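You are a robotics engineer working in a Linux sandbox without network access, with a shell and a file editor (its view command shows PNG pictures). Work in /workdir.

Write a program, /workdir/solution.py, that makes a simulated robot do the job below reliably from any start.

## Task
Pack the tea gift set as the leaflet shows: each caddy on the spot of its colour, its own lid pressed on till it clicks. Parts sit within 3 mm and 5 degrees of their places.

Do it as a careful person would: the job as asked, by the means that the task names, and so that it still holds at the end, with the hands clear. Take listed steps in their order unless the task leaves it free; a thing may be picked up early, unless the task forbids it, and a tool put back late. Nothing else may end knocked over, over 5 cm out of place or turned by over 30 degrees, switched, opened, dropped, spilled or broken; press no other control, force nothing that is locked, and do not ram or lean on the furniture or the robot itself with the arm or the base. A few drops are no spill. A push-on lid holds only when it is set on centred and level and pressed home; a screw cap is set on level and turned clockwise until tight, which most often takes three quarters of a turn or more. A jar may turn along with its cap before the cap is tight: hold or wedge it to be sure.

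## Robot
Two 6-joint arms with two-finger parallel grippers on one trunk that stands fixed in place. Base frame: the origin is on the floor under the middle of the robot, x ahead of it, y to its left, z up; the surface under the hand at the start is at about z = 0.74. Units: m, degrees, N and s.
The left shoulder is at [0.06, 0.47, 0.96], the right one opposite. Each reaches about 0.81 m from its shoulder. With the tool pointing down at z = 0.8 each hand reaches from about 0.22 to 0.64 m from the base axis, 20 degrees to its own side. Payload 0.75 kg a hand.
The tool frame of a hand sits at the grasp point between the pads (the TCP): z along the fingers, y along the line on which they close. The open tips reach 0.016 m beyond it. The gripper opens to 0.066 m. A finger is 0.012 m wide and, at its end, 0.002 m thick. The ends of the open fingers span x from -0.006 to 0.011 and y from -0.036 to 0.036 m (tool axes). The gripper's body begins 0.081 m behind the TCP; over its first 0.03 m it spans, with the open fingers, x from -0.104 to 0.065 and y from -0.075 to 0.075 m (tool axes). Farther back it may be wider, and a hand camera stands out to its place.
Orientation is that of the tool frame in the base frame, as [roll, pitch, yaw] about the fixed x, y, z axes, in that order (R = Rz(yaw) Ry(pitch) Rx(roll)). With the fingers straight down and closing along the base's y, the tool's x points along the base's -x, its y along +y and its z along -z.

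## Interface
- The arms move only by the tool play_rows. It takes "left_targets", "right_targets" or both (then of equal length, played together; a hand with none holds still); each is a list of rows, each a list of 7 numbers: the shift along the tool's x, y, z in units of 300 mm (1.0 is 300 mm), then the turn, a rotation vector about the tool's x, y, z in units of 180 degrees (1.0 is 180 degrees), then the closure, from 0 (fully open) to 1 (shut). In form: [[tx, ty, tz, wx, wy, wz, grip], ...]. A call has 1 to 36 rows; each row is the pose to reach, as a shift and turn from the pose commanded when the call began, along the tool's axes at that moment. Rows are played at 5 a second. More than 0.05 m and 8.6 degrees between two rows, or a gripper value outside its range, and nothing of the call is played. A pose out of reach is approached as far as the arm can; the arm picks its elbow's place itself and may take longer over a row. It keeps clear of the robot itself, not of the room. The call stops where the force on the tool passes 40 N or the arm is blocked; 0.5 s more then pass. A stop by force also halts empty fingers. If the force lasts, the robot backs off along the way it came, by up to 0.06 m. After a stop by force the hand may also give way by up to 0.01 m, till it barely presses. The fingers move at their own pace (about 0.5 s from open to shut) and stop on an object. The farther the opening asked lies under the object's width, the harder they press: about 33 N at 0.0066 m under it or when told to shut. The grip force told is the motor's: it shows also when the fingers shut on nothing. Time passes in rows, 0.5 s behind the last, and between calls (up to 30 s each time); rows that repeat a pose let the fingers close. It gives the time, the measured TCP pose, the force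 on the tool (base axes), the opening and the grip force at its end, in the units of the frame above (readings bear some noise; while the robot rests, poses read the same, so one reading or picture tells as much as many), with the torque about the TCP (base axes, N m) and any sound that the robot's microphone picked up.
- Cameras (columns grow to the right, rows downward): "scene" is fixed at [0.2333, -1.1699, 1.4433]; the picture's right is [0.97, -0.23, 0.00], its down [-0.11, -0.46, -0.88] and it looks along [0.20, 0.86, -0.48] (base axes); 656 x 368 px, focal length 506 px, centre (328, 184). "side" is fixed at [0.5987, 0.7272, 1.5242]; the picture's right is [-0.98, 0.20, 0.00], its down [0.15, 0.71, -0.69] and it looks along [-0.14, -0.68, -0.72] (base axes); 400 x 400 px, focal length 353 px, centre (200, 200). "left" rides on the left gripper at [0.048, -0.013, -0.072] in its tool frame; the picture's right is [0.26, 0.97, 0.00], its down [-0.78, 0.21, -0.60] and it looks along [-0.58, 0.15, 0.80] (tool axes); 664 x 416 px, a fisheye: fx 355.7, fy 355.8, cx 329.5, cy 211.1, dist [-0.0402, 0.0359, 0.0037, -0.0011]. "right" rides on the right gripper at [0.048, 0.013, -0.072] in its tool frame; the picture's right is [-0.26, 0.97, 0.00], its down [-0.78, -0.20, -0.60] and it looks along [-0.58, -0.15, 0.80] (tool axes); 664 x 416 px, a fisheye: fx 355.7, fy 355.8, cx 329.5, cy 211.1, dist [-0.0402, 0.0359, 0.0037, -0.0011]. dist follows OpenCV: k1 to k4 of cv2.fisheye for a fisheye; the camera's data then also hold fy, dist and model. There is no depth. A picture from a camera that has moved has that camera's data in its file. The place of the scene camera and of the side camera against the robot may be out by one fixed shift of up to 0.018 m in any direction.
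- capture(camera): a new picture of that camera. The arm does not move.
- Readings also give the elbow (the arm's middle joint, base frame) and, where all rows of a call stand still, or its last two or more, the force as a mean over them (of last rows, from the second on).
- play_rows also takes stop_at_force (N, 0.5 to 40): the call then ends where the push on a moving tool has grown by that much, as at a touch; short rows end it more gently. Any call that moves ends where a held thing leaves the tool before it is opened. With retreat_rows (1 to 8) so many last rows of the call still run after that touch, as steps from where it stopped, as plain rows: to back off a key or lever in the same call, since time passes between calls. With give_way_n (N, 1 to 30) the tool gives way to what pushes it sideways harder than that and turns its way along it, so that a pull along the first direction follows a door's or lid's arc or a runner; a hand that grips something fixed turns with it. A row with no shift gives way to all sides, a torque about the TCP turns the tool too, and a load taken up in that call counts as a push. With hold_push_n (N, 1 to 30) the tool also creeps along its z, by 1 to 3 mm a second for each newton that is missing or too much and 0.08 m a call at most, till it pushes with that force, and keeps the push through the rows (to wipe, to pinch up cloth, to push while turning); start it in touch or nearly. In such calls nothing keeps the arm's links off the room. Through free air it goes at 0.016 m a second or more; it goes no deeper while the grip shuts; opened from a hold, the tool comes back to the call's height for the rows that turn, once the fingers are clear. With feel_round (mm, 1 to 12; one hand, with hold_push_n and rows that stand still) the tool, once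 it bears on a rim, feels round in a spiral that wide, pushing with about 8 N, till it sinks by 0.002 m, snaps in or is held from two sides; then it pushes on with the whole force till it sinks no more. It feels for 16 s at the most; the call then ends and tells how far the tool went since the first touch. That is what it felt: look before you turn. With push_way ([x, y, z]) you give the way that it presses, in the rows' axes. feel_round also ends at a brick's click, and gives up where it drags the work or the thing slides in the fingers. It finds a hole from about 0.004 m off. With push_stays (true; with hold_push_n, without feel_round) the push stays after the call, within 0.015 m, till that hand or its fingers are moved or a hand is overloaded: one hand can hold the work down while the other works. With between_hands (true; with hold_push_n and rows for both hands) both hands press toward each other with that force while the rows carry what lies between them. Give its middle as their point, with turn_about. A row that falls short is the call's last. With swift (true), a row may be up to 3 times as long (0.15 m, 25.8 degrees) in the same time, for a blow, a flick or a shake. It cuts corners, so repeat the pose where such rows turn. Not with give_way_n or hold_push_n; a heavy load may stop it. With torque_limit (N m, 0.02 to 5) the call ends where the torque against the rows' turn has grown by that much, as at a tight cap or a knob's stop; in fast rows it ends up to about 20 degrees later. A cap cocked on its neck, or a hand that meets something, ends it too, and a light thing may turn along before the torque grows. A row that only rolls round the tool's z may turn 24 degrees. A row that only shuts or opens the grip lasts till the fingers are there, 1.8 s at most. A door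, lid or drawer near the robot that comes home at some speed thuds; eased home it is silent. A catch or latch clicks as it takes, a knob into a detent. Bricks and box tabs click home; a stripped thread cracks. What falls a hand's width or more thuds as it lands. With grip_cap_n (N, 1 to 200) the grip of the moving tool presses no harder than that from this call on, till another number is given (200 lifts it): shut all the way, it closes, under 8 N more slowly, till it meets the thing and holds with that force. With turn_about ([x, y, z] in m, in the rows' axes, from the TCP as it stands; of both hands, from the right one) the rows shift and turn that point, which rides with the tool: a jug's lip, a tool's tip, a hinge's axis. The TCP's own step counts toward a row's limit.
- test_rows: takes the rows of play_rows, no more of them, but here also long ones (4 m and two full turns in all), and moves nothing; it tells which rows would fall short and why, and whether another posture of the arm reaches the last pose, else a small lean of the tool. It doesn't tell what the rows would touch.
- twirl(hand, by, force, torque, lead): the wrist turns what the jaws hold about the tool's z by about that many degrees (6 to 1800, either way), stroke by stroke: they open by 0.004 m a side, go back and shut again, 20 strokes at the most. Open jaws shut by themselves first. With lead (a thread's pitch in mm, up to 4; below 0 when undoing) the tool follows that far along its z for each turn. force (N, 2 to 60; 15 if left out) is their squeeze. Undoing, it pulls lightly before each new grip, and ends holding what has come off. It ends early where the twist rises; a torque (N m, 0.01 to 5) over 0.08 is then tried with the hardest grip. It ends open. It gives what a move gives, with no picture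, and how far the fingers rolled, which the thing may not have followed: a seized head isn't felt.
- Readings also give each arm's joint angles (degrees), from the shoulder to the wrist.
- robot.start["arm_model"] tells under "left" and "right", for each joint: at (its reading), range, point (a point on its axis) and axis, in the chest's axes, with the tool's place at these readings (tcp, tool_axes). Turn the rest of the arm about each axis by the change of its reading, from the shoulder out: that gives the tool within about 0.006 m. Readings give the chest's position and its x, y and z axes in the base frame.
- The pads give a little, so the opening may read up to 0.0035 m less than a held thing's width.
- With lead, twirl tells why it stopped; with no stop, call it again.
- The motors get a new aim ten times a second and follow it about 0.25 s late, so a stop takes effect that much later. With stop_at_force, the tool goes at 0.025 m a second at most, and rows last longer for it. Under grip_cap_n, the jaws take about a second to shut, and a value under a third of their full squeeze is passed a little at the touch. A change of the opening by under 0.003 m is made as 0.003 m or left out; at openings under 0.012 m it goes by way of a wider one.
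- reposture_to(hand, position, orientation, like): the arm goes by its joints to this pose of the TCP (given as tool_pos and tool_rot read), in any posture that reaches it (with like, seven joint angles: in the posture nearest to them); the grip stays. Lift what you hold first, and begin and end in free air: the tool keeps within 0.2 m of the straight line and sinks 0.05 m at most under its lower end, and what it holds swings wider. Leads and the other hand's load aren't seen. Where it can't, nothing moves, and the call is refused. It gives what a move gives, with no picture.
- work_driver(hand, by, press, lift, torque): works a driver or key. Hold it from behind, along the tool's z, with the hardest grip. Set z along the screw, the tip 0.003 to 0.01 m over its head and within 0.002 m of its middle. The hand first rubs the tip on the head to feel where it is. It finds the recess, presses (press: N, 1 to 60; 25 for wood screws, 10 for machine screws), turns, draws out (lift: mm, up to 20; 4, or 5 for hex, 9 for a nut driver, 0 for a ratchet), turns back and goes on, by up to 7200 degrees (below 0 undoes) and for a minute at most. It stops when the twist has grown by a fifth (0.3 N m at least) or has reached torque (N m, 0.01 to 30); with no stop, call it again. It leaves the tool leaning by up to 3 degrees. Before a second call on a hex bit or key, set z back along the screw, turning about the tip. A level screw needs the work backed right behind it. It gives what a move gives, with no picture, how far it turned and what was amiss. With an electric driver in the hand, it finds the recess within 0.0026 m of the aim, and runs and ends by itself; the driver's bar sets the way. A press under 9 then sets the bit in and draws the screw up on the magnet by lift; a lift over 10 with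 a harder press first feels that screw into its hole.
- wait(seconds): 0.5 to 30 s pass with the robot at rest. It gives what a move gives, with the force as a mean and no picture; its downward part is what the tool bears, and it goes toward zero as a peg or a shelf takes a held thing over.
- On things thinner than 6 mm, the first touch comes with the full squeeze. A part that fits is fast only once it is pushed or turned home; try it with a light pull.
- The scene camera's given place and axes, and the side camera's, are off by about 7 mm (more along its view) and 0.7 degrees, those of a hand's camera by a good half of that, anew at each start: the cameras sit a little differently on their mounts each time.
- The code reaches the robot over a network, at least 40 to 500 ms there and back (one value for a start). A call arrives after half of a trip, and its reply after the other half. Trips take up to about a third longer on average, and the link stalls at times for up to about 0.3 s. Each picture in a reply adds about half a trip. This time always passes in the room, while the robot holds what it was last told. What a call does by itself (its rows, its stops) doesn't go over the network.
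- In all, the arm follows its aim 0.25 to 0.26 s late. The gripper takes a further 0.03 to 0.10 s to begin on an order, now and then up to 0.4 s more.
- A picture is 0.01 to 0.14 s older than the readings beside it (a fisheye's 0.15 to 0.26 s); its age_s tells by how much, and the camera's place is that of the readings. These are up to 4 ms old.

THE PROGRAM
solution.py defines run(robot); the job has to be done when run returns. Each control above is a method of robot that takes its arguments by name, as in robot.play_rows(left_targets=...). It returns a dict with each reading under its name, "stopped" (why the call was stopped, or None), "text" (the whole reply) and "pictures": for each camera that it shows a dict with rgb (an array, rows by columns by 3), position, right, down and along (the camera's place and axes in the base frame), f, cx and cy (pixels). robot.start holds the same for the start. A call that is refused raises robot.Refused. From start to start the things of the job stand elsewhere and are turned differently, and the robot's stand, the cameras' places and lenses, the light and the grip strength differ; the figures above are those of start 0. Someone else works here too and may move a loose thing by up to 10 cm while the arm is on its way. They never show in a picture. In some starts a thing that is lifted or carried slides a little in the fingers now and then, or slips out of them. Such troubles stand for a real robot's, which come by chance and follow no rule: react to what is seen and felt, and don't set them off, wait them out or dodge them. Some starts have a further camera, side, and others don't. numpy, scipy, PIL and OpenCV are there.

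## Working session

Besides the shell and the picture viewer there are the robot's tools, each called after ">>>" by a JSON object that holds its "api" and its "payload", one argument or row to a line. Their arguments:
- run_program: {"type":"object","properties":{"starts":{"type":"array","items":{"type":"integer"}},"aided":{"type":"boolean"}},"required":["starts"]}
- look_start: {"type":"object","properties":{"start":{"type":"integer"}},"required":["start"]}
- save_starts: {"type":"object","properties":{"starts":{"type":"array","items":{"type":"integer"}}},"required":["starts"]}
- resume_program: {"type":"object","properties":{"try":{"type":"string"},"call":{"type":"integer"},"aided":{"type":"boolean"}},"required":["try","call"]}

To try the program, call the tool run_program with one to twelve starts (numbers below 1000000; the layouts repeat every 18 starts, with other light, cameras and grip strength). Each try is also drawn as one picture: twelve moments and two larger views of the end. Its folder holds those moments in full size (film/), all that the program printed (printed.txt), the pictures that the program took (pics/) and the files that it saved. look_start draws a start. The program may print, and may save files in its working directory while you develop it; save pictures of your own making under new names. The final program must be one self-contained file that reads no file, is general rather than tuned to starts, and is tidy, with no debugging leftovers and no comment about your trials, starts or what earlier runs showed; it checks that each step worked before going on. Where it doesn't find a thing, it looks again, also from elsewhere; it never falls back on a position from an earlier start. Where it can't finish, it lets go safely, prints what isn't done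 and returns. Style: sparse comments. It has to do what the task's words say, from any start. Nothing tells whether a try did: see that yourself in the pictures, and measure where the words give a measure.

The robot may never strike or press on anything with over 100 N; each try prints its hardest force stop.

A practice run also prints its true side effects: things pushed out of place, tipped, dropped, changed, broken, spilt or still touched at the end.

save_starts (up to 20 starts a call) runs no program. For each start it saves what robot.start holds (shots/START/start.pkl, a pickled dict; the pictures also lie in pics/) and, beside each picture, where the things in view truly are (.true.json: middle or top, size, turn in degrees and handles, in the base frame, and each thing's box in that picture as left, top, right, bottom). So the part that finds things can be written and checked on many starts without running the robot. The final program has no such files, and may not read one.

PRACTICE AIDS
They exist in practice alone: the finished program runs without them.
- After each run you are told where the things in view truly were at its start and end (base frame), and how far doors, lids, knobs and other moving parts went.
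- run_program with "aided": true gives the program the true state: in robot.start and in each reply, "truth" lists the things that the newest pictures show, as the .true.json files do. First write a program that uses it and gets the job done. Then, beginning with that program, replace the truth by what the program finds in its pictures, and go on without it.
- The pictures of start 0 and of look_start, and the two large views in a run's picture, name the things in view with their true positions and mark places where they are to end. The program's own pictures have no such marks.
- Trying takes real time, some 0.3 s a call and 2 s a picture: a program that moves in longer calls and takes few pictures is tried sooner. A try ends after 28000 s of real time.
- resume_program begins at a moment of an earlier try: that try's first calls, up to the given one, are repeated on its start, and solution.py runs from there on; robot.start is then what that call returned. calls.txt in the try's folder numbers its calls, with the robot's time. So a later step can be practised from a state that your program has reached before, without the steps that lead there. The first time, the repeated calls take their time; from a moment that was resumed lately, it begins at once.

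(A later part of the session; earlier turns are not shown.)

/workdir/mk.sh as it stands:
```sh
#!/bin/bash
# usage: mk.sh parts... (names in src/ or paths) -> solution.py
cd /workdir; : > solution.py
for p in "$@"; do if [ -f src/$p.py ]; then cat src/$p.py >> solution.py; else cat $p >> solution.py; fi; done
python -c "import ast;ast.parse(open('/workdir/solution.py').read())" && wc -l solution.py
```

```bash
cd /workdir && ls && wc -l src/* && cat mkall.sh
```

```text
anch.pkl
ba.py
cal0.py
cal2.pkl
close.pkl
dev.py
dims.pkl
exp
mk.sh
mkall.sh
mod.py
mod2.py
mont.py
old_vision.py
pics
replay.py
rp.py
runs
shots
solution.py
src
start0
t1.py
t10.py
t11.py
t12.py
t13.py
t14.py
t15.py
t16.py
t17.py
t18.py
t19.py
t2.py
t20.py
t21.py
t22.py
t23.py
t24.py
t25.py
t26.py
t3.py
t4.py
t5.py
t6.py
t7.py
t8.py
t9.py
tones.pkl
tr.py
v
  101 src/a_geom.py
  155 src/b_shape.py
  234 src/c_vision.py
  128 src/d_models.py
  212 src/e_arm.py
  172 src/f_world.py
  122 src/g_search.py
  251 src/h_plan.py
  142 src/i_skills.py
   81 src/j_job.py
  188 src/k_hands.py
  182 src/old_vision.py
   27 src/p0_palette.py
 1995 total
#!/bin/bash
cd /workdir; ./mk.sh a_geom p0_palette b_shape c_vision d_models e_arm f_world g_search h_plan i_skills k_hands j_job "$@"
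```

```bash
cd /workdir && cat src/a_geom.py src/p0_palette.py src/b_shape.py
```

```text
"""Packs the tea gift set: dividers, caddies, lids, cups, cover."""
import itertools
import math

import cv2
import numpy as np
from scipy.spatial.transform import Rotation

MM = 0.001
DEG = math.pi / 180
TABLE_Z = 0.740
MAT_Z = 0.749
UP = np.array([0.0, 0.0, 1.0])


# ---------------------------------------------------------------- geometry

def rot(vector):
    return cv2.Rodrigues(np.array(vector, float))[0]


def rot_x(degrees):
    return rot([degrees * DEG, 0, 0])


def rot_y(degrees):
    return rot([0, degrees * DEG, 0])


def rot_z(degrees):
    return rot([0, 0, degrees * DEG])


def rotvec(R):
    return Rotation.from_matrix(R).as_rotvec()


def pose(position=(0, 0, 0), R=None):
    T = np.eye(4)
    T[:3, 3] = position
    if R is not None:
        T[:3, :3] = R
    return T


def inv(T):
    return pose(-T[:3, :3].T @ T[:3, 3], T[:3, :3].T)


def apply(T, points):
    return np.asarray(points, float) @ T[:3, :3].T + T[:3, 3]


def shifted(T, shift):
    return pose(T[:3, 3] + shift, T[:3, :3])


def nudged(T, step):
    """T after a shift and a turn about its own origin, both in the parent's axes."""
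    return pose(T[:3, 3] + step[:3], rot(step[3:]) @ T[:3, :3])


def gap(A, B):
    """The step that nudges B onto A."""
    return np.concatenate([A[:3, 3] - B[:3, 3], rotvec(A[:3, :3] @ B[:3, :3].T)])


def unit(v):
    v = np.asarray(v, float)
    return v / np.maximum(np.linalg.norm(v, axis=-1, keepdims=True), 1e-12)


def norm(v):
    return float(np.linalg.norm(v))


def angle(a, b):
    return math.acos(np.clip(unit(a) @ unit(b), -1, 1)) / DEG


def heading(v):
    return math.atan2(v[1], v[0]) / DEG


def swing(a, b):
    """The smallest rotation that takes direction a to direction b."""
    axis = np.cross(a, b)
    if norm(axis) < 1e-9:
        axis = np.cross(a, [0.6, 0.8, 0.1])
    return rot(unit(axis) * angle(a, b) * DEG)


def spread(x, y, z, roll, pitch, yaw):
    """A pose covariance from deviations in millimetres and degrees."""
    return np.diag(np.square([x * MM, y * MM, z * MM, roll * DEG, pitch * DEG, yaw * DEG]))


def turned(cov, R):
    both = np.kron(np.eye(2), R)
    return both @ cov @ both.T



# Usual colour of each surface, and how far its three tones may stray.
PALETTE = {
    "any": (90, 90, 90, 9.0, 9.0, 9.0),
    "hidden": (30, 30, 30, 9.0, 9.0, 9.0),
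    "finger": (28, 27, 25, 0.35, 0.08, 0.11),
    "mat": (101, 104, 102, 0.28, 0.06, 0.07),
    "table": (127, 95, 58, 0.30, 0.08, 0.16),
    "holder": (79, 65, 47, 0.38, 0.08, 0.10),
    "cream": (170, 158, 133, 0.32, 0.06, 0.08),
    "gold": (114, 86, 37, 0.35, 0.08, 0.17),
    "red": (77, 28, 27, 0.45, 0.23, 0.14),
    "green": (35, 72, 46, 0.30, 0.19, 0.11),
    "blue": (33, 56, 98, 0.30, 0.16, 0.21),
    "orange": (152, 78, 34, 0.28, 0.10, 0.23),
    "black": (29, 28, 29, 0.35, 0.07, 0.09),
    "label": (125, 118, 100, 0.30, 0.09, 0.11),
    "tin": (90, 86, 79, 0.38, 0.10, 0.16),
    "tea": (34, 39, 24, 0.35, 0.08, 0.14),
    "china": (124, 126, 122, 0.30, 0.05, 0.08),
    "rim": (166, 168, 169, 0.25, 0.05, 0.07),
    "bowl": (80, 83, 80, 0.32, 0.05, 0.07),
    "stripe": (64, 74, 96, 0.35, 0.11, 0.19),
}
COLOURS = ("green", "blue", "orange", "black")
MIXTURES = {"spot": COLOURS, **{colour + " side": (colour, "label") for colour in COLOURS}}

# ---------------------------------------------------------------- solid models

DIRECTIONS = np.array([[math.sqrt(1 - z * z) * math.cos(2.4 * k), math.sqrt(1 - z * z) * math.sin(2.4 * k), z]
                       for k, z in enumerate(np.linspace(-0.99, 0.99, 100))])


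class Shape:
    """A union of convex prisms and upright cone sections, given in millimetres."""

    def __init__(self):
        self.prisms, self.cones, self.lines, self.circles = [], [], [], []

    def prism(self, near, far, material, cap=None, edges=True):
        """A solid between two matching polygons; cap is the far face's material."""
        near, far = np.array(near, float) * MM, np.array(far, float) * MM
        inside = np.vstack([near, far]).mean(0)
        count = len(near)
        faces = [near, far] + [np.array([near[i - 1], near[i], far[i], far[i - 1]]) for i in range(count)]
        planes = []
        for k, face in enumerate(faces):
            normal = unit(np.cross(face, np.roll(face, -1, 0)).sum(0))
            normal *= np.sign(normal @ (face.mean(0) - inside))
            planes.append([*normal, normal @ face.mean(0), MATERIAL[cap if k == 1 and cap else material]])
        self.prisms.append((np.array(planes), np.vstack([near, far])))
        if edges:
            for i in range(count):
                self.lines += [(near[i - 1], near[i]), (far[i - 1], far[i]), (near[i], far[i])]
        return self

    def box(self, xs, ys, zs, material, top=None, edges=True):
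        outline = [(xs[0], ys[0]), (xs[1], ys[0]), (xs[1], ys[1]), (xs[0], ys[1])]
        return self.prism([(*p, zs[0]) for p in outline], [(*p, zs[1]) for p in outline], material, top, edges)

    def cone(self, zs, radii, material, top=None, bottom=None, at=(0, 0), rims=(0, 1)):
        self.cones.append([*np.multiply([*at, *zs, *radii], MM),
                           *(MATERIAL[m or material] for m in (material, top, bottom))])
        self.circles += [np.multiply([*at, zs[k], radii[k]], MM) for k in rims]
        return self

    def done(self, step):
        width = max([len(p) for p, _ in self.prisms], default=0)
        self.planes = np.array([np.resize(p, (width, 5)) for p, _ in self.prisms])
        self.cones = np.array(self.cones).reshape(-1, 9)
        self.step = step * MM
        points, tangents = [np.zeros((0, 3))], [np.zeros((0, 3))]
        for a, b in self.lines:
            count = int(norm(b - a) / self.step + 0.3)
            points.append(a + np.outer((np.arange(count) + 0.5) / max(count, 1), b - a))
            tangents.append(np.tile(unit(b - a), (count, 1)))
        for x, y, z, radius in self.circles:
            turn = np.linspace(0, 2 * np.pi, 48, endpoint=False)
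            points.append(np.column_stack([x + radius * np.cos(turn), y + radius * np.sin(turn), z + 0 * turn]))
            tangents.append(np.column_stack([-np.sin(turn), np.cos(turn), 0 * turn]))
        self.points, self.tangents = np.vstack(points), np.vstack(tangents)
        corners = [c for _, c in self.prisms]
        for x, y, z0, z1, r0, r1, *_ in self.cones:
            corners.append([[x - max(r0, r1), y - max(r0, r1), z0], [x + max(r0, r1), y + max(r0, r1), z1]])
        corners = np.vstack(corners)
        self.low, self.high = corners.min(0), corners.max(0)
        self.middle, self.radius = (self.low + self.high) / 2, norm(self.high - self.low) / 2
        self.looks = {}
        return self

    def distance(self, points):
        """A lower bound of each point's distance from the solid."""
        nearest = np.full(len(points), np.inf)
        if len(self.planes):
            nearest = (self.planes[..., :3] @ points.T - self.planes[..., 3:4]).max(1).min(0)
        if len(self.cones):
            x, y, z0, z1, r0, r1 = self.cones.T[:6, :, None]
            px, py, pz = points.T
            radial = np.hypot(px - x, py - y) - r0 - (r1 - r0) * np.clip((pz - z0) / (z1 - z0), 0, 1)
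            nearest = np.minimum(nearest, np.maximum(radial, np.maximum(z0 - pz, pz - z1)).min(0))
        return nearest

    def skin(self, step):
        """Points along all of the solid's edges."""
        turn = np.linspace(0, 2 * np.pi, 20, endpoint=False)
        points = [np.column_stack([x + r * np.cos(turn), y + r * np.sin(turn), z + 0 * turn])
                  for x, y, z0, z1, r0, r1, *_ in self.cones for z, r in ((z0, r0), (z1, r1))]
        for _, corners in self.prisms:
            near, far = np.split(corners, 2)
            for a, b in zip([*near, *far, *near], [*np.roll(near, 1, 0), *np.roll(far, 1, 0), *far]):
                points.append(np.linspace(a, b, math.ceil(norm(b - a) / step) + 1))
        points = np.vstack(points)
        return points[np.unique(np.round(points / min(step / 2, 2 * MM)), axis=0, return_index=True)[1]]

    def look(self, k):
        """Surface points seen from direction k and their materials, small areas favoured."""
        if k not in self.looks:
            grid = np.stack(np.meshgrid(*[np.linspace(-1, 1, 70)] * 2, [0]), -1).reshape(-1, 3)
            eye = self.middle + 0.35 * DIRECTIONS[k]
            rays = unit(self.middle + self.radius * grid @ swing(UP, DIRECTIONS[k]).T - eye)
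            depth, material = self.cast(eye, rays)
            hit = np.flatnonzero(np.isfinite(depth) & (material > MATERIAL["hidden"]))
            hit = hit[np.argsort(material[hit], kind="stable")]
            share = np.cumsum(np.bincount(material[hit])[material[hit]] ** -0.5)
            hit = hit[np.searchsorted(share, (np.arange(48) + 0.5) / 48 * share[-1])]
            self.looks[k] = eye + depth[hit, None] * rays[hit], material[hit]
        return self.looks[k]

    def outline(self, eye):
        """Edge samples with tangents, including the cones' silhouettes as seen from eye."""
        points, tangents = [self.points], [self.tangents]
        for x, y, z0, z1, r0, r1, *_ in self.cones:
            count = int((z1 - z0) / self.step + 0.5)
            reach = math.hypot(eye[0] - x, eye[1] - y)
            radius = r0 + (r1 - r0) * (eye[2] - z0) / (z1 - z0)
            if count == 0 or reach <= abs(radius):
                continue
            for sign in (-1, 1):
                turn = math.atan2(eye[1] - y, eye[0] - x) + sign * math.acos(radius / reach)
                a, b = (np.array([x + r * math.cos(turn), y + r * math.sin(turn), z]) for r, z in ((r0, z0), (r1, z1)))
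                points.append(a + np.outer((np.arange(count) + 0.5) / count, b - a))
                tangents.append(np.tile(unit(b - a), (count, 1)))
        return np.vstack(points), np.vstack(tangents)

    def cast(self, eye, rays):
        """Distance to the first hit along each ray, and the material there."""
        depth, material = np.full(len(rays), np.inf), np.zeros(len(rays), int)
        rays = np.where(np.abs(rays) < 1e-9, 1e-9, rays)
        a, b = (self.low - eye) / rays, (self.high - eye) / rays
        near = np.flatnonzero(np.maximum(np.minimum(a, b).max(1), 0) <= np.maximum(a, b).min(1))
        if len(near) == 0:
            return depth, material
        rays, hits, kinds = rays[near], [], []
        with np.errstate(divide="ignore", invalid="ignore"):
            if len(self.planes):
                slope = np.einsum("mkj,nj->kmn", self.planes[..., :3], rays, optimize=True)
                reach = (self.planes[..., 3] - self.planes[..., :3] @ eye).T[..., None] / slope
                enter = np.where(slope < 0, reach, -np.inf)
                first, leave = enter.max(0), np.where(slope > 0, reach, np.inf).min(0)
                hits.append(np.where((first <= leave) & (first > 0), first, np.inf))
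                kinds.append(np.take_along_axis(self.planes[..., 4], enter.argmax(0), 1))
            if len(self.cones):
                x, y, z0, z1, r0, r1, side, top, bottom = self.cones.T[..., None]
                ex, ey, slope = eye[0] - x, eye[1] - y, (r1 - r0) / (z1 - z0)
                radius = r0 + slope * (eye[2] - z0)
                dx, dy, dz = rays.T
                qa = dx * dx + dy * dy - (slope * dz) ** 2
                qb = ex * dx + ey * dy - radius * slope * dz
                t = (-qb - np.sqrt(qb * qb - qa * (ex * ex + ey * ey - radius * radius))) / qa
                z = eye[2] + t * dz
                hits.append(np.where((t > 0) & (z >= z0) & (z <= z1), t, np.inf))
                kinds.append(side + 0 * dz)
                for level, radius, kind in ((z1, r1, top), (z0, r0, bottom)):
                    t = (level - eye[2]) / dz
                    hits.append(np.where((t > 0) & (np.hypot(ex + t * dx, ey + t * dy) <= radius), t, np.inf))
                    kinds.append(kind + 0 * dz)
        hits, kinds = np.vstack(hits), np.vstack(kinds)
        first, each = hits.argmin(0), np.arange(len(near))
        depth[near], material[near] = hits[first, each], kinds[first, each]
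        return depth, material
```

```bash
cd /workdir && cat src/c_vision.py src/d_models.py
```

```text
# ---------------------------------------------------------------- pictures and model fitting

def tones(rgb):
    """Log brightness and two log colour ratios."""
    v = np.log(np.maximum(rgb, 0) + 10.0)
    return np.stack([v.mean(-1), v[..., 0] - v[..., 1], v[..., 2] - (v[..., 0] + v[..., 1]) / 2], -1)


MATERIAL = {name: k for k, name in enumerate([*PALETTE, *MIXTURES])}
SHADES = np.array([np.resize([MATERIAL[n] for n in MIXTURES.get(name, [name])], 4) for name in MATERIAL])
USUAL = np.array([p[:3] for p in PALETTE.values()], float)
TONE = tones(USUAL)
TONE_WIDTH = np.array([p[3:] for p in PALETTE.values()], float)


def misfit(tone, material, shaded=False):
    off = (tone[..., None, :] - TONE[SHADES[material]]) / TONE_WIDTH[SHADES[material]]
    if shaded:
        off[..., 0] = np.maximum(off[..., 0], -1.5)
    return np.square(off).sum(-1).min(-1)


class Frame:
    """A pose within a parent frame, perhaps with a solid shape."""

    def __init__(self, T, parent=None, shape=None):
        self.T, self.parent, self.shape = T, parent, shape

    @property
    def world(self):
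        return self.T if self.parent is None else self.parent.world @ self.T

    def within(self, other):
        return self is other or (self.parent is not None and self.parent.within(other))


class View:
    """One fisheye picture, the frame of the camera that took it, and the fingers in front of it."""

    def __init__(self, picture, frame, fingers, gain):
        self.frame, self.fingers = frame, fingers
        self.focal = np.array([picture["f"], picture.get("fy", picture["f"])])
        self.centre = np.array([picture["cx"], picture["cy"]]) - 0.5
        self.dist = np.asarray(picture.get("dist", np.zeros(4)), float)
        self.raw = np.asarray(picture["rgb"])
        self.size = np.array(self.raw.shape[1::-1])
        self.balance(gain)

    def balance(self, gain):
        self.gain = np.array(gain, float)
        light = cv2.GaussianBlur(np.square(self.raw, dtype=np.float32), (0, 0), 0.6)
        self.rgb = np.sqrt(light) * self.gain.astype(np.float32)

    def grid(self, step):
        return np.stack(np.meshgrid(*(np.arange(step / 2 - 0.5, n, step) for n in self.size)), -1)

    def weigh(self):
        """Rates each pixel for each material against the bare ground."""
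        tone = tones(cv2.resize(self.rgb, self.size // 2, interpolation=cv2.INTER_AREA)).astype(np.float32)
        off = [np.square((tone - np.float32(usual)) / np.float32(width)).sum(-1) for usual, width in zip(TONE, TONE_WIDTH)]
        likeness = np.exp(np.array(off) / -12)[SHADES].max(1)
        ground = np.maximum(likeness[[MATERIAL["mat"], MATERIAL["table"]]].max(0), 0.2)
        self.evidence = np.array([cv2.dilate(layer, np.ones((2, 2))) for layer in likeness - ground])
        self.clear = np.ones(ground.shape, bool)
        self.mask([])

    def mask(self, known):
        """Leaves what the fingers and known bodies cover out of searches."""
        grid = self.grid(6)
        covered = np.isfinite(self.cast(self.rays(grid.reshape(-1, 2)), known)[0]).reshape(grid.shape[:2])
        self.clear &= cv2.resize(covered.astype(np.float32), self.size // 2) < 0.3

    def shows(self, body):
        centre = apply(body.world, body.shape.middle)
        off = math.asin(min(1.0, body.shape.radius / norm(centre - self.eye))) / DEG
        return off > 60 or angle(centre - self.eye, self.frame.world[:3, 2]) < 62 + off

    def _bent(self, theta):
        return theta * np.polyval([*self.dist[::-1], 1], theta * theta)

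    def project(self, points):
        T = self.frame.world
        local = (points - T[:3, 3]) @ T[:3, :3]
        off = np.maximum(np.hypot(local[..., 0], local[..., 1]), 1e-9)
        theta = np.minimum(np.arctan2(off, local[..., 2]), 1.4)
        return local[..., :2] * (self._bent(theta) / off)[..., None] * self.focal + self.centre

    def rays(self, pixels):
        flat = (pixels - self.centre) / self.focal
        bent = np.maximum(np.hypot(flat[..., 0], flat[..., 1]), 1e-9)
        table = np.linspace(0, 1.4, 400)
        theta = np.interp(bent, self._bent(table), table)
        local = np.concatenate([flat * (np.sin(theta) / bent)[..., None], np.cos(theta)[..., None]], -1)
        return local @ self.frame.world[:3, :3].T

    @property
    def eye(self):
        return self.frame.world[:3, 3]

    def inside(self, pixels, margin=2):
        return np.all((pixels >= margin) & (pixels <= self.size - 1 - margin), -1)

    def sample(self, pixels, image=None):
        image = self.rgb if image is None else image
        flat = pixels.reshape(-1, 2).astype(np.float32)
        padded = np.vstack([flat, np.zeros((512 - len(flat) % 512, 2), np.float32)]).reshape(-1, 512, 2)
        values = cv2.remap(image, padded, None, cv2.INTER_LINEAR, borderMode=cv2.BORDER_REPLICATE)
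        return values.reshape(-1, *image.shape[2:])[:len(flat)].reshape(pixels.shape[:-1] + image.shape[2:])

    def cast(self, rays, scene):
        """Depth, material and index of the body that each ray meets first."""
        depth = np.full(len(rays), np.inf)
        material, owner = np.zeros(len(rays), int), np.full(len(rays), -1)
        for k, body in enumerate([*scene, *self.fingers]):
            T = body.world
            d, m = body.shape.cast((self.eye - T[:3, 3]) @ T[:3, :3], rays @ T[:3, :3])
            nearer = d < depth
            depth[nearer], material[nearer], owner[nearer] = d[nearer], m[nearer], k
        return depth, material, owner


class Edges:
    """The colour edges of one body that a view should show, and where they were found."""

    def __init__(self, view, body, scene, reach):
        self.view, self.body, self.reach = view, body, reach
        T = body.world
        points, tangents = body.shape.outline(apply(inv(T), view.eye))
        world = apply(T, points)
        pixels = view.project(world)
        keep = np.flatnonzero(view.inside(pixels, 5))
        distance = np.linalg.norm(world[keep] - view.eye, axis=1)
        keep = keep[view.cast(unit(world[keep] - view.eye), scene)[0] > distance - 1.5 * MM]
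        along = view.project(world[keep] + MM * tangents[keep] @ T[:3, :3].T) - pixels[keep]
        normals = unit(along)[:, ::-1] * [1, -1]
        probes = pixels[keep, None] + np.array([-2.6, -0.7, 0.7, 2.6])[:, None] * normals[:, None]
        sides, owners = (a.reshape(-1, 4) for a in view.cast(view.rays(probes.reshape(-1, 2)), scene)[1:])
        own = owners == [*scene, *view.fingers].index(body)
        clean = (sides[:, 0] == sides[:, 1]) & (sides[:, 2] == sides[:, 3]) & (sides[:, 1] != sides[:, 2])
        clean &= ((sides != MATERIAL["hidden"]) & (own | (sides != MATERIAL["finger"]))).all(1)
        clean &= own.any(1) & (np.linalg.norm(along, axis=1) > 0.15)
        cells = np.column_stack([np.round(pixels[keep] / 4), sides[:, 1:3].min(1), sides[:, 1:3].max(1)])[clean]
        chosen = np.flatnonzero(clean)[np.unique(cells, axis=0, return_index=True)[1]]
        self.points, self.pixels = points[keep][chosen], pixels[keep][chosen]
        self.normals, self.sides, self.own = normals[chosen], sides[chosen, 1:3], own[chosen, 1:3]
        self.expected = len(chosen)
        self._search(int(reach))

    def _search(self, reach):
        steps = np.arange(-reach - 3, reach + 4, dtype=float)
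        line = self.pixels[:, None] + steps[:, None] * self.normals[:, None]
        across = self.normals[:, None, ::-1] * [1.3, -1.3]
        rgb = sum(self.view.sample(line + k * across) for k in (-1, 0, 1)) / 3
        tone = tones(rgb)
        before, after = (tone[:, :-6] + tone[:, 1:-5]) / 2, (tone[:, 6:] + tone[:, 5:-1]) / 2
        first, second = self.sides[:, :1], self.sides[:, 1:]
        fits, crossed = (misfit(before, first), misfit(after, second)), (misfit(before, second), misfit(after, first))
        # What lies behind a body may be in deep shade, so long as it differs from the body.
        cost = sum(np.where(self.own[:, k, None] | (crossed[k] < fits[1 - k] + 6), fits[k],
                            misfit(side, self.sides[:, k, None], True)) for k, side in enumerate((before, after)))
        swapped = sum(crossed)
        slope = np.linalg.norm(np.square(rgb[:, 2:]) - np.square(rgb[:, :-2]), axis=2)
        low, mid, high = slope[:, 1:-3], slope[:, 2:-2], slope[:, 3:-1]
        contrast = np.linalg.norm((after - before) * [1, 1.5, 1.5], axis=2)
        good = (mid >= low) & (mid > high) & (mid > 350) & (contrast > 0.1) & (cost < 22) & (cost < swapped + 1)
        good &= self.view.inside(line[:, 3:-3], 3)
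        score = cost - 8 * np.minimum(contrast, 0.6) + 4 * np.square(steps[3:-3] / reach)
        best = np.where(good, score, np.inf).argmin(1) if len(good) else np.zeros(0, int)
        each = np.arange(len(best))
        low, mid, high = low[each, best], mid[each, best], high[each, best]
        self.offsets = steps[3:-3][best] + 0.5 * (high - low) / np.maximum(2 * mid - low - high, 1e-6)
        self.found = good[each, best]

    def residuals(self):
        """Pixel residuals, their gradients by the world points, and those points."""
        world = apply(self.body.world, self.points[self.found])
        moved = self.view.project(world + np.vstack([np.zeros(3), 1e-5 * np.eye(3)])[:, None])
        along = ((moved - self.pixels[self.found]) * self.normals[self.found]).sum(2)
        return along[0] - self.offsets[self.found], (along[1:] - along[0]).T / 1e-5, world

    def matched(self, within=1.5):
        return int((np.abs(self.residuals()[0]) < within).sum())


def fit(views, scene, reaches, free, cov):
    """Moves the free frames, within their joint covariance, till the bodies' edges match the views.

    reaches tells for each body how many pixels off its edges may be at first.
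    Returns the edges and the frames' new covariance.
    """
    start, prior = [frame.T for frame in free], np.linalg.inv(cov)
    passes = 2 + max(0, math.ceil(math.log(max(reaches.values(), default=3) / 5, 1.8)))
    edges, info = [], prior
    for level in range(passes):
        edges = [Edges(view, body, scene, max(3, reach / 1.8 ** level))
                 for view in views for body, reach in reaches.items()]
        for share in np.geomspace(1 / 2, 1 / 6, 4):
            info = prior.copy()
            pull = prior @ np.concatenate([gap(T, frame.T) for T, frame in zip(start, free)])
            for edge in (e for e in edges if e.found.any()):
                residual, gradient, world = edge.residuals()
                J = np.zeros((len(residual), len(pull)))
                for k, frame in enumerate(free):
                    sign = edge.body.within(frame) - edge.view.frame.within(frame)
                    if sign:
                        R = np.eye(3) if frame.parent is None else frame.parent.world[:3, :3]
                        lever = np.cross(world - frame.world[:3, 3], gradient)
                        J[:, 6 * k:6 * k + 6] = sign * np.hstack([gradient @ R, lever @ R])
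                width = max(0.6, share * edge.reach)
                weight = 1 / np.square(1 + np.square(residual / (2 * width))) / (0.5 + len(residual) / 60)
                info += (J.T * weight) @ J
                pull -= J.T @ (weight * residual)
            for frame, step in zip(free, np.linalg.solve(info, pull).reshape(-1, 6)):
                frame.T = nudged(frame.T, step)
    return edges, np.linalg.inv(info)


def agreement(views, shape, poses, skip=1):
    """How well the views' colours bear out the shape at each pose, from -1 to 1."""
    R, total, count = poses[:, :3, :3], np.zeros(len(poses)), np.zeros(len(poses))
    middles = R @ shape.middle + poses[:, :3, 3]
    for view in views:
        distance = np.linalg.norm(view.eye - middles, axis=1)
        seen = np.flatnonzero(view.inside(view.project(middles), -20) & (distance < 0.55))
        nearest = (np.einsum("nij,ni->nj", R[seen], view.eye - middles[seen]) @ DIRECTIONS.T).argmax(1)
        for k in np.unique(nearest):
            group, (points, material) = seen[nearest == k], shape.look(k)
            pixels = view.project(points[::skip] @ R[group].transpose(0, 2, 1) + poses[group, None, :3, 3])
            x, y = np.moveaxis(np.clip(pixels / 2 + 0.25, 0, view.size // 2 - 1).astype(int), -1, 0)
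            weight = (view.inside(pixels) & view.clear[y, x]) * skip * np.minimum(0.33 / distance[group, None], 1) ** 2
            total[group] += (view.evidence[material[::skip], y, x] * weight).sum(1)
            count[group] += weight.sum(1)
    return total / (count + 16)

# ---------------------------------------------------------------- the parts of the set

PITCH = 66
FLOOR = 8
ROW = 33


class Kind:
    """What a thing is: its family and colour, its shape in its own frame and its weight in newtons."""

    def __init__(self, family, shape, weight=0.0, colour=""):
        self.family, self.shape, self.weight, self.colour = family, shape, weight, colour
        self.name = f"{colour} {family}".strip()
        self.round = family in ("caddy", "lid", "cup")
        self.height = shape.high[2]


def finger_shape(sign):
    shape = Shape().prism([(-1.2, 0, 16.75), (8.8, 0, 16.75), (8.8, sign * 1.65, 16.75), (-1.2, sign * 1.65, 16.75)],
                          [(-15.8, sign * 4, -25), (17.3, sign * 4, -25), (17.3, sign * 19.5, -25),
                           (-15.8, sign * 19.5, -25)], "finger")
    near = [(-16.8, 3.5, -24), (17.8, 3.5, -24), (17.8, 20, -24), (-16.8, 20, -24)]
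    far = [(-24, 3.5, -75), (31, 3.5, -75), (31, 25, -75), (-24, 25, -75)]
    shape.prism(np.multiply(near, [1, sign, 1]), np.multiply(far, [1, sign, 1]), "hidden", edges=False)
    knuckle = [(20, -39), (26, -44), (30.5, -51), (31.5, -57), (28, -64), (20, -64)]
    return shape.prism([(x, sign * 3.5, z) for x, z in knuckle], [(x, sign * 25, z) for x, z in knuckle],
                       "hidden", edges=False).done(2)


def palm_shape():
    shape = Shape().box((-30, 30), (-75, 75), (-115, -78), "hidden").box((-32, 32), (-32, 32), (-230, -115), "hidden")
    camera = [(56, -66), (68, -82), (52, -94), (40, -78)]
    shape.prism([(x, -26, z) for x, z in camera], [(x, 26, z) for x, z in camera], "hidden")
    return shape.box((-104, -45), (-26, 26), (-160, -105), "hidden").done(12)


def tray_shape(colours):
    shape = Shape().box((-75.8, 75.8), (-141.9, 141.9), (0, 7.9), "red")
    shape.box((-66.2, 66.2), (-132.2, 132.2), (7.9, FLOOR), "cream")
    profile = [(66.2, 132.2, 7.9), (70.2, 136.3, 7.9), (70.2, 136.3, 36.6), (67.6, 133.7, 39.6), (66.2, 132.2, 39.6)]
    for s in (-1, 1):
        shape.prism([(s * x, -y, z) for x, y, z in profile], [(s * x, y, z) for x, y, z in profile], "gold")
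        shape.prism([(-x, s * y, z) for x, y, z in profile], [(x, s * y, z) for x, y, z in profile], "gold")
        shape.box((-5.5, 5.5), (s * 127.7, s * 132.2), (FLOOR, 39.6), "hidden", edges=False)
        for y in (-PITCH, 0, PITCH):
            shape.box((s * 61.7, s * 66.2), (y - 5.5, y + 5.5), (FLOOR, 39.6), "hidden", edges=False)
    for k, colour in enumerate(colours):
        shape.cone((FLOOR, FLOOR + 0.05), (22.5, 22.5), colour, at=(ROW, (1.5 - k) * PITCH), rims=(1,))
    return shape.done(6)


def divider_shape(length, notches, from_top):
    def plate(outline):
        shape.prism([(x, -1.5, z) for x, z in outline], [(x, 1.5, z) for x, z in outline], "red")

    shape, cuts = Shape(), [-length / 2, *(n + d for n in notches for d in (-2, 2)), length / 2]
    for a, b in zip(cuts[::2], cuts[1::2]):
        sides = []
        for x, inward in ((a, 1), (b, -1)):
            if x in (cuts[0], cuts[-1]):
                side = [(2.2, 0), (0, 3), (0, 31.7)]
            else:
                side = [(0, 0), (0, 26), (1.8, 31.7)] if from_top else [(1.8, 0), (0, 5.7), (0, 31.7)]
            sides += [(x + inward * back, z) for back, z in side[::inward]]
        plate(sides)
    for n in notches:
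        low, high = (0, 15) if from_top else (16.5, 31.7)
        plate([(n - 2, low), (n + 2, low), (n + 2, high), (n - 2, high)])
    return shape.done(2)


def holder_shape(length):
    xs = (-length / 2, length / 2)
    return Shape().box(xs, (2.7, 10), (0, 12), "holder").box(xs, (-10, -2.7), (0, 12), "holder").done(5)


def caddy_shape(colour, closed):
    shape = Shape().cone((0, 7), (23.8, 23.8), colour, rims=(0,)).cone((7, 38), (23.8, 23.8), colour + " side", rims=())
    if closed:
        return shape.cone((38, 60.5), (23.8, 23.8), colour, rims=(1,)).cone((60.5, 61.4), (23.8, 23.2), colour).done(3)
    shape.cone((38, 47.5), (23.8, 23.8), colour, rims=(1,)).cone((47.5, 55), (22, 22), "tin", rims=(0,))
    shape.cone((55, 57.2), (22, 21), "tin", rims=(1,))
    return shape.cone((57.2, 57.25), (20, 20), "tea", rims=(1,)).done(3)


def lid_shape(colour):
    return Shape().cone((0, 13), (23.8, 23.8), colour).cone((13, 13.9), (23.8, 23.2), colour, rims=(1,)).done(3)


def cup_shape():
    shape = Shape().cone((0, 3), (15.9, 16.5), "china").cone((3, 13.1), (16.5, 23.1), "china", rims=(1,))
    shape.cone((13.1, 37.4), (23.1, 24.4), "china", rims=(1,)).cone((37.4, 40.5), (24.4, 24.6), "stripe", rims=(1,))
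    shape.cone((40.5, 46.8), (24.6, 25), "china", top="rim", rims=(1,))
    return shape.cone((46.8, 46.85), (22, 22), "bowl", rims=(1,)).done(3)


def cover_shape():
    shape = Shape().box((-140.1, 140.1), (-74.1, 74.1), (0, 69), "red")
    for s in (-1, 1):
        shape.box((-127.3, 127.3), (s * 12, s * 61.2), (69, 69.05), "any")
    turn = (np.arange(8) + 0.5) * np.pi / 4
    u, v = 6.2 * np.cos(turn), 6.2 * np.sin(turn)
    rings = [np.column_stack([x + u * math.cos(tilt * DEG), v, z + u * math.sin(tilt * DEG)])
             for x, z, tilt in ((44.3, 69, 0), (44.3, 85.5, 0), (40, 96, 45), (29.5, 100.3, 90))]
    rings += [ring * [-1, 1, 1] for ring in rings[::-1]]
    for near, far in zip(rings, rings[1:]):
        shape.prism(near, far, "gold")
    return shape.done(6)


FINGERS = {sign: finger_shape(sign) for sign in (-1, 1)}
TABLE = Kind("table", Shape().box((-205, 500), (-580, 1200), (-39, -9), "table", edges=False).done(12))
LEAFLET = Kind("leaflet", Shape().prism([(205, -330, -9), (480, -330, -9), (480, -330, 450), (350, -330, 450)],
                                        [(205, 170, -9), (480, 170, -9), (480, 170, 450), (350, 170, 450)],
                                        "any", edges=False).done(12))
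PLATFORM = Kind("platform", Shape().box((-200, 175), (-700, 700), (500, 840), "any", edges=False).done(12))
UNSEEN = Kind("unseen", Shape().box((250, 900), (-800, 800), (700, 860), "any", edges=False).done(12))
MAT = Kind("mat", Shape().box((-180, 180), (-450, 450), (-9, 0), "table", "mat").done(12))
TRAY = Kind("tray", tray_shape(["spot"] * 4))
LONG = Kind("long divider", divider_shape(263, (-PITCH, 0, PITCH), True), 0.2)
SHORT = Kind("short divider", divider_shape(130.6, (0,), False), 0.1)
HOLDERS = {LONG: Kind("holder", holder_shape(160)), SHORT: Kind("holder", holder_shape(80))}
CADDIES = {colour: Kind("caddy", caddy_shape(colour, False), 0.6, colour) for colour in COLOURS}
CLOSED = {colour: Kind("caddy", caddy_shape(colour, True), 0.7, colour) for colour in COLOURS}
LIDS = {colour: Kind("lid", lid_shape(colour), 0.1, colour) for colour in COLOURS}
CUP = Kind("cup", cup_shape(), 0.5)
COVER = Kind("cover", cover_shape(), 1.5)
```

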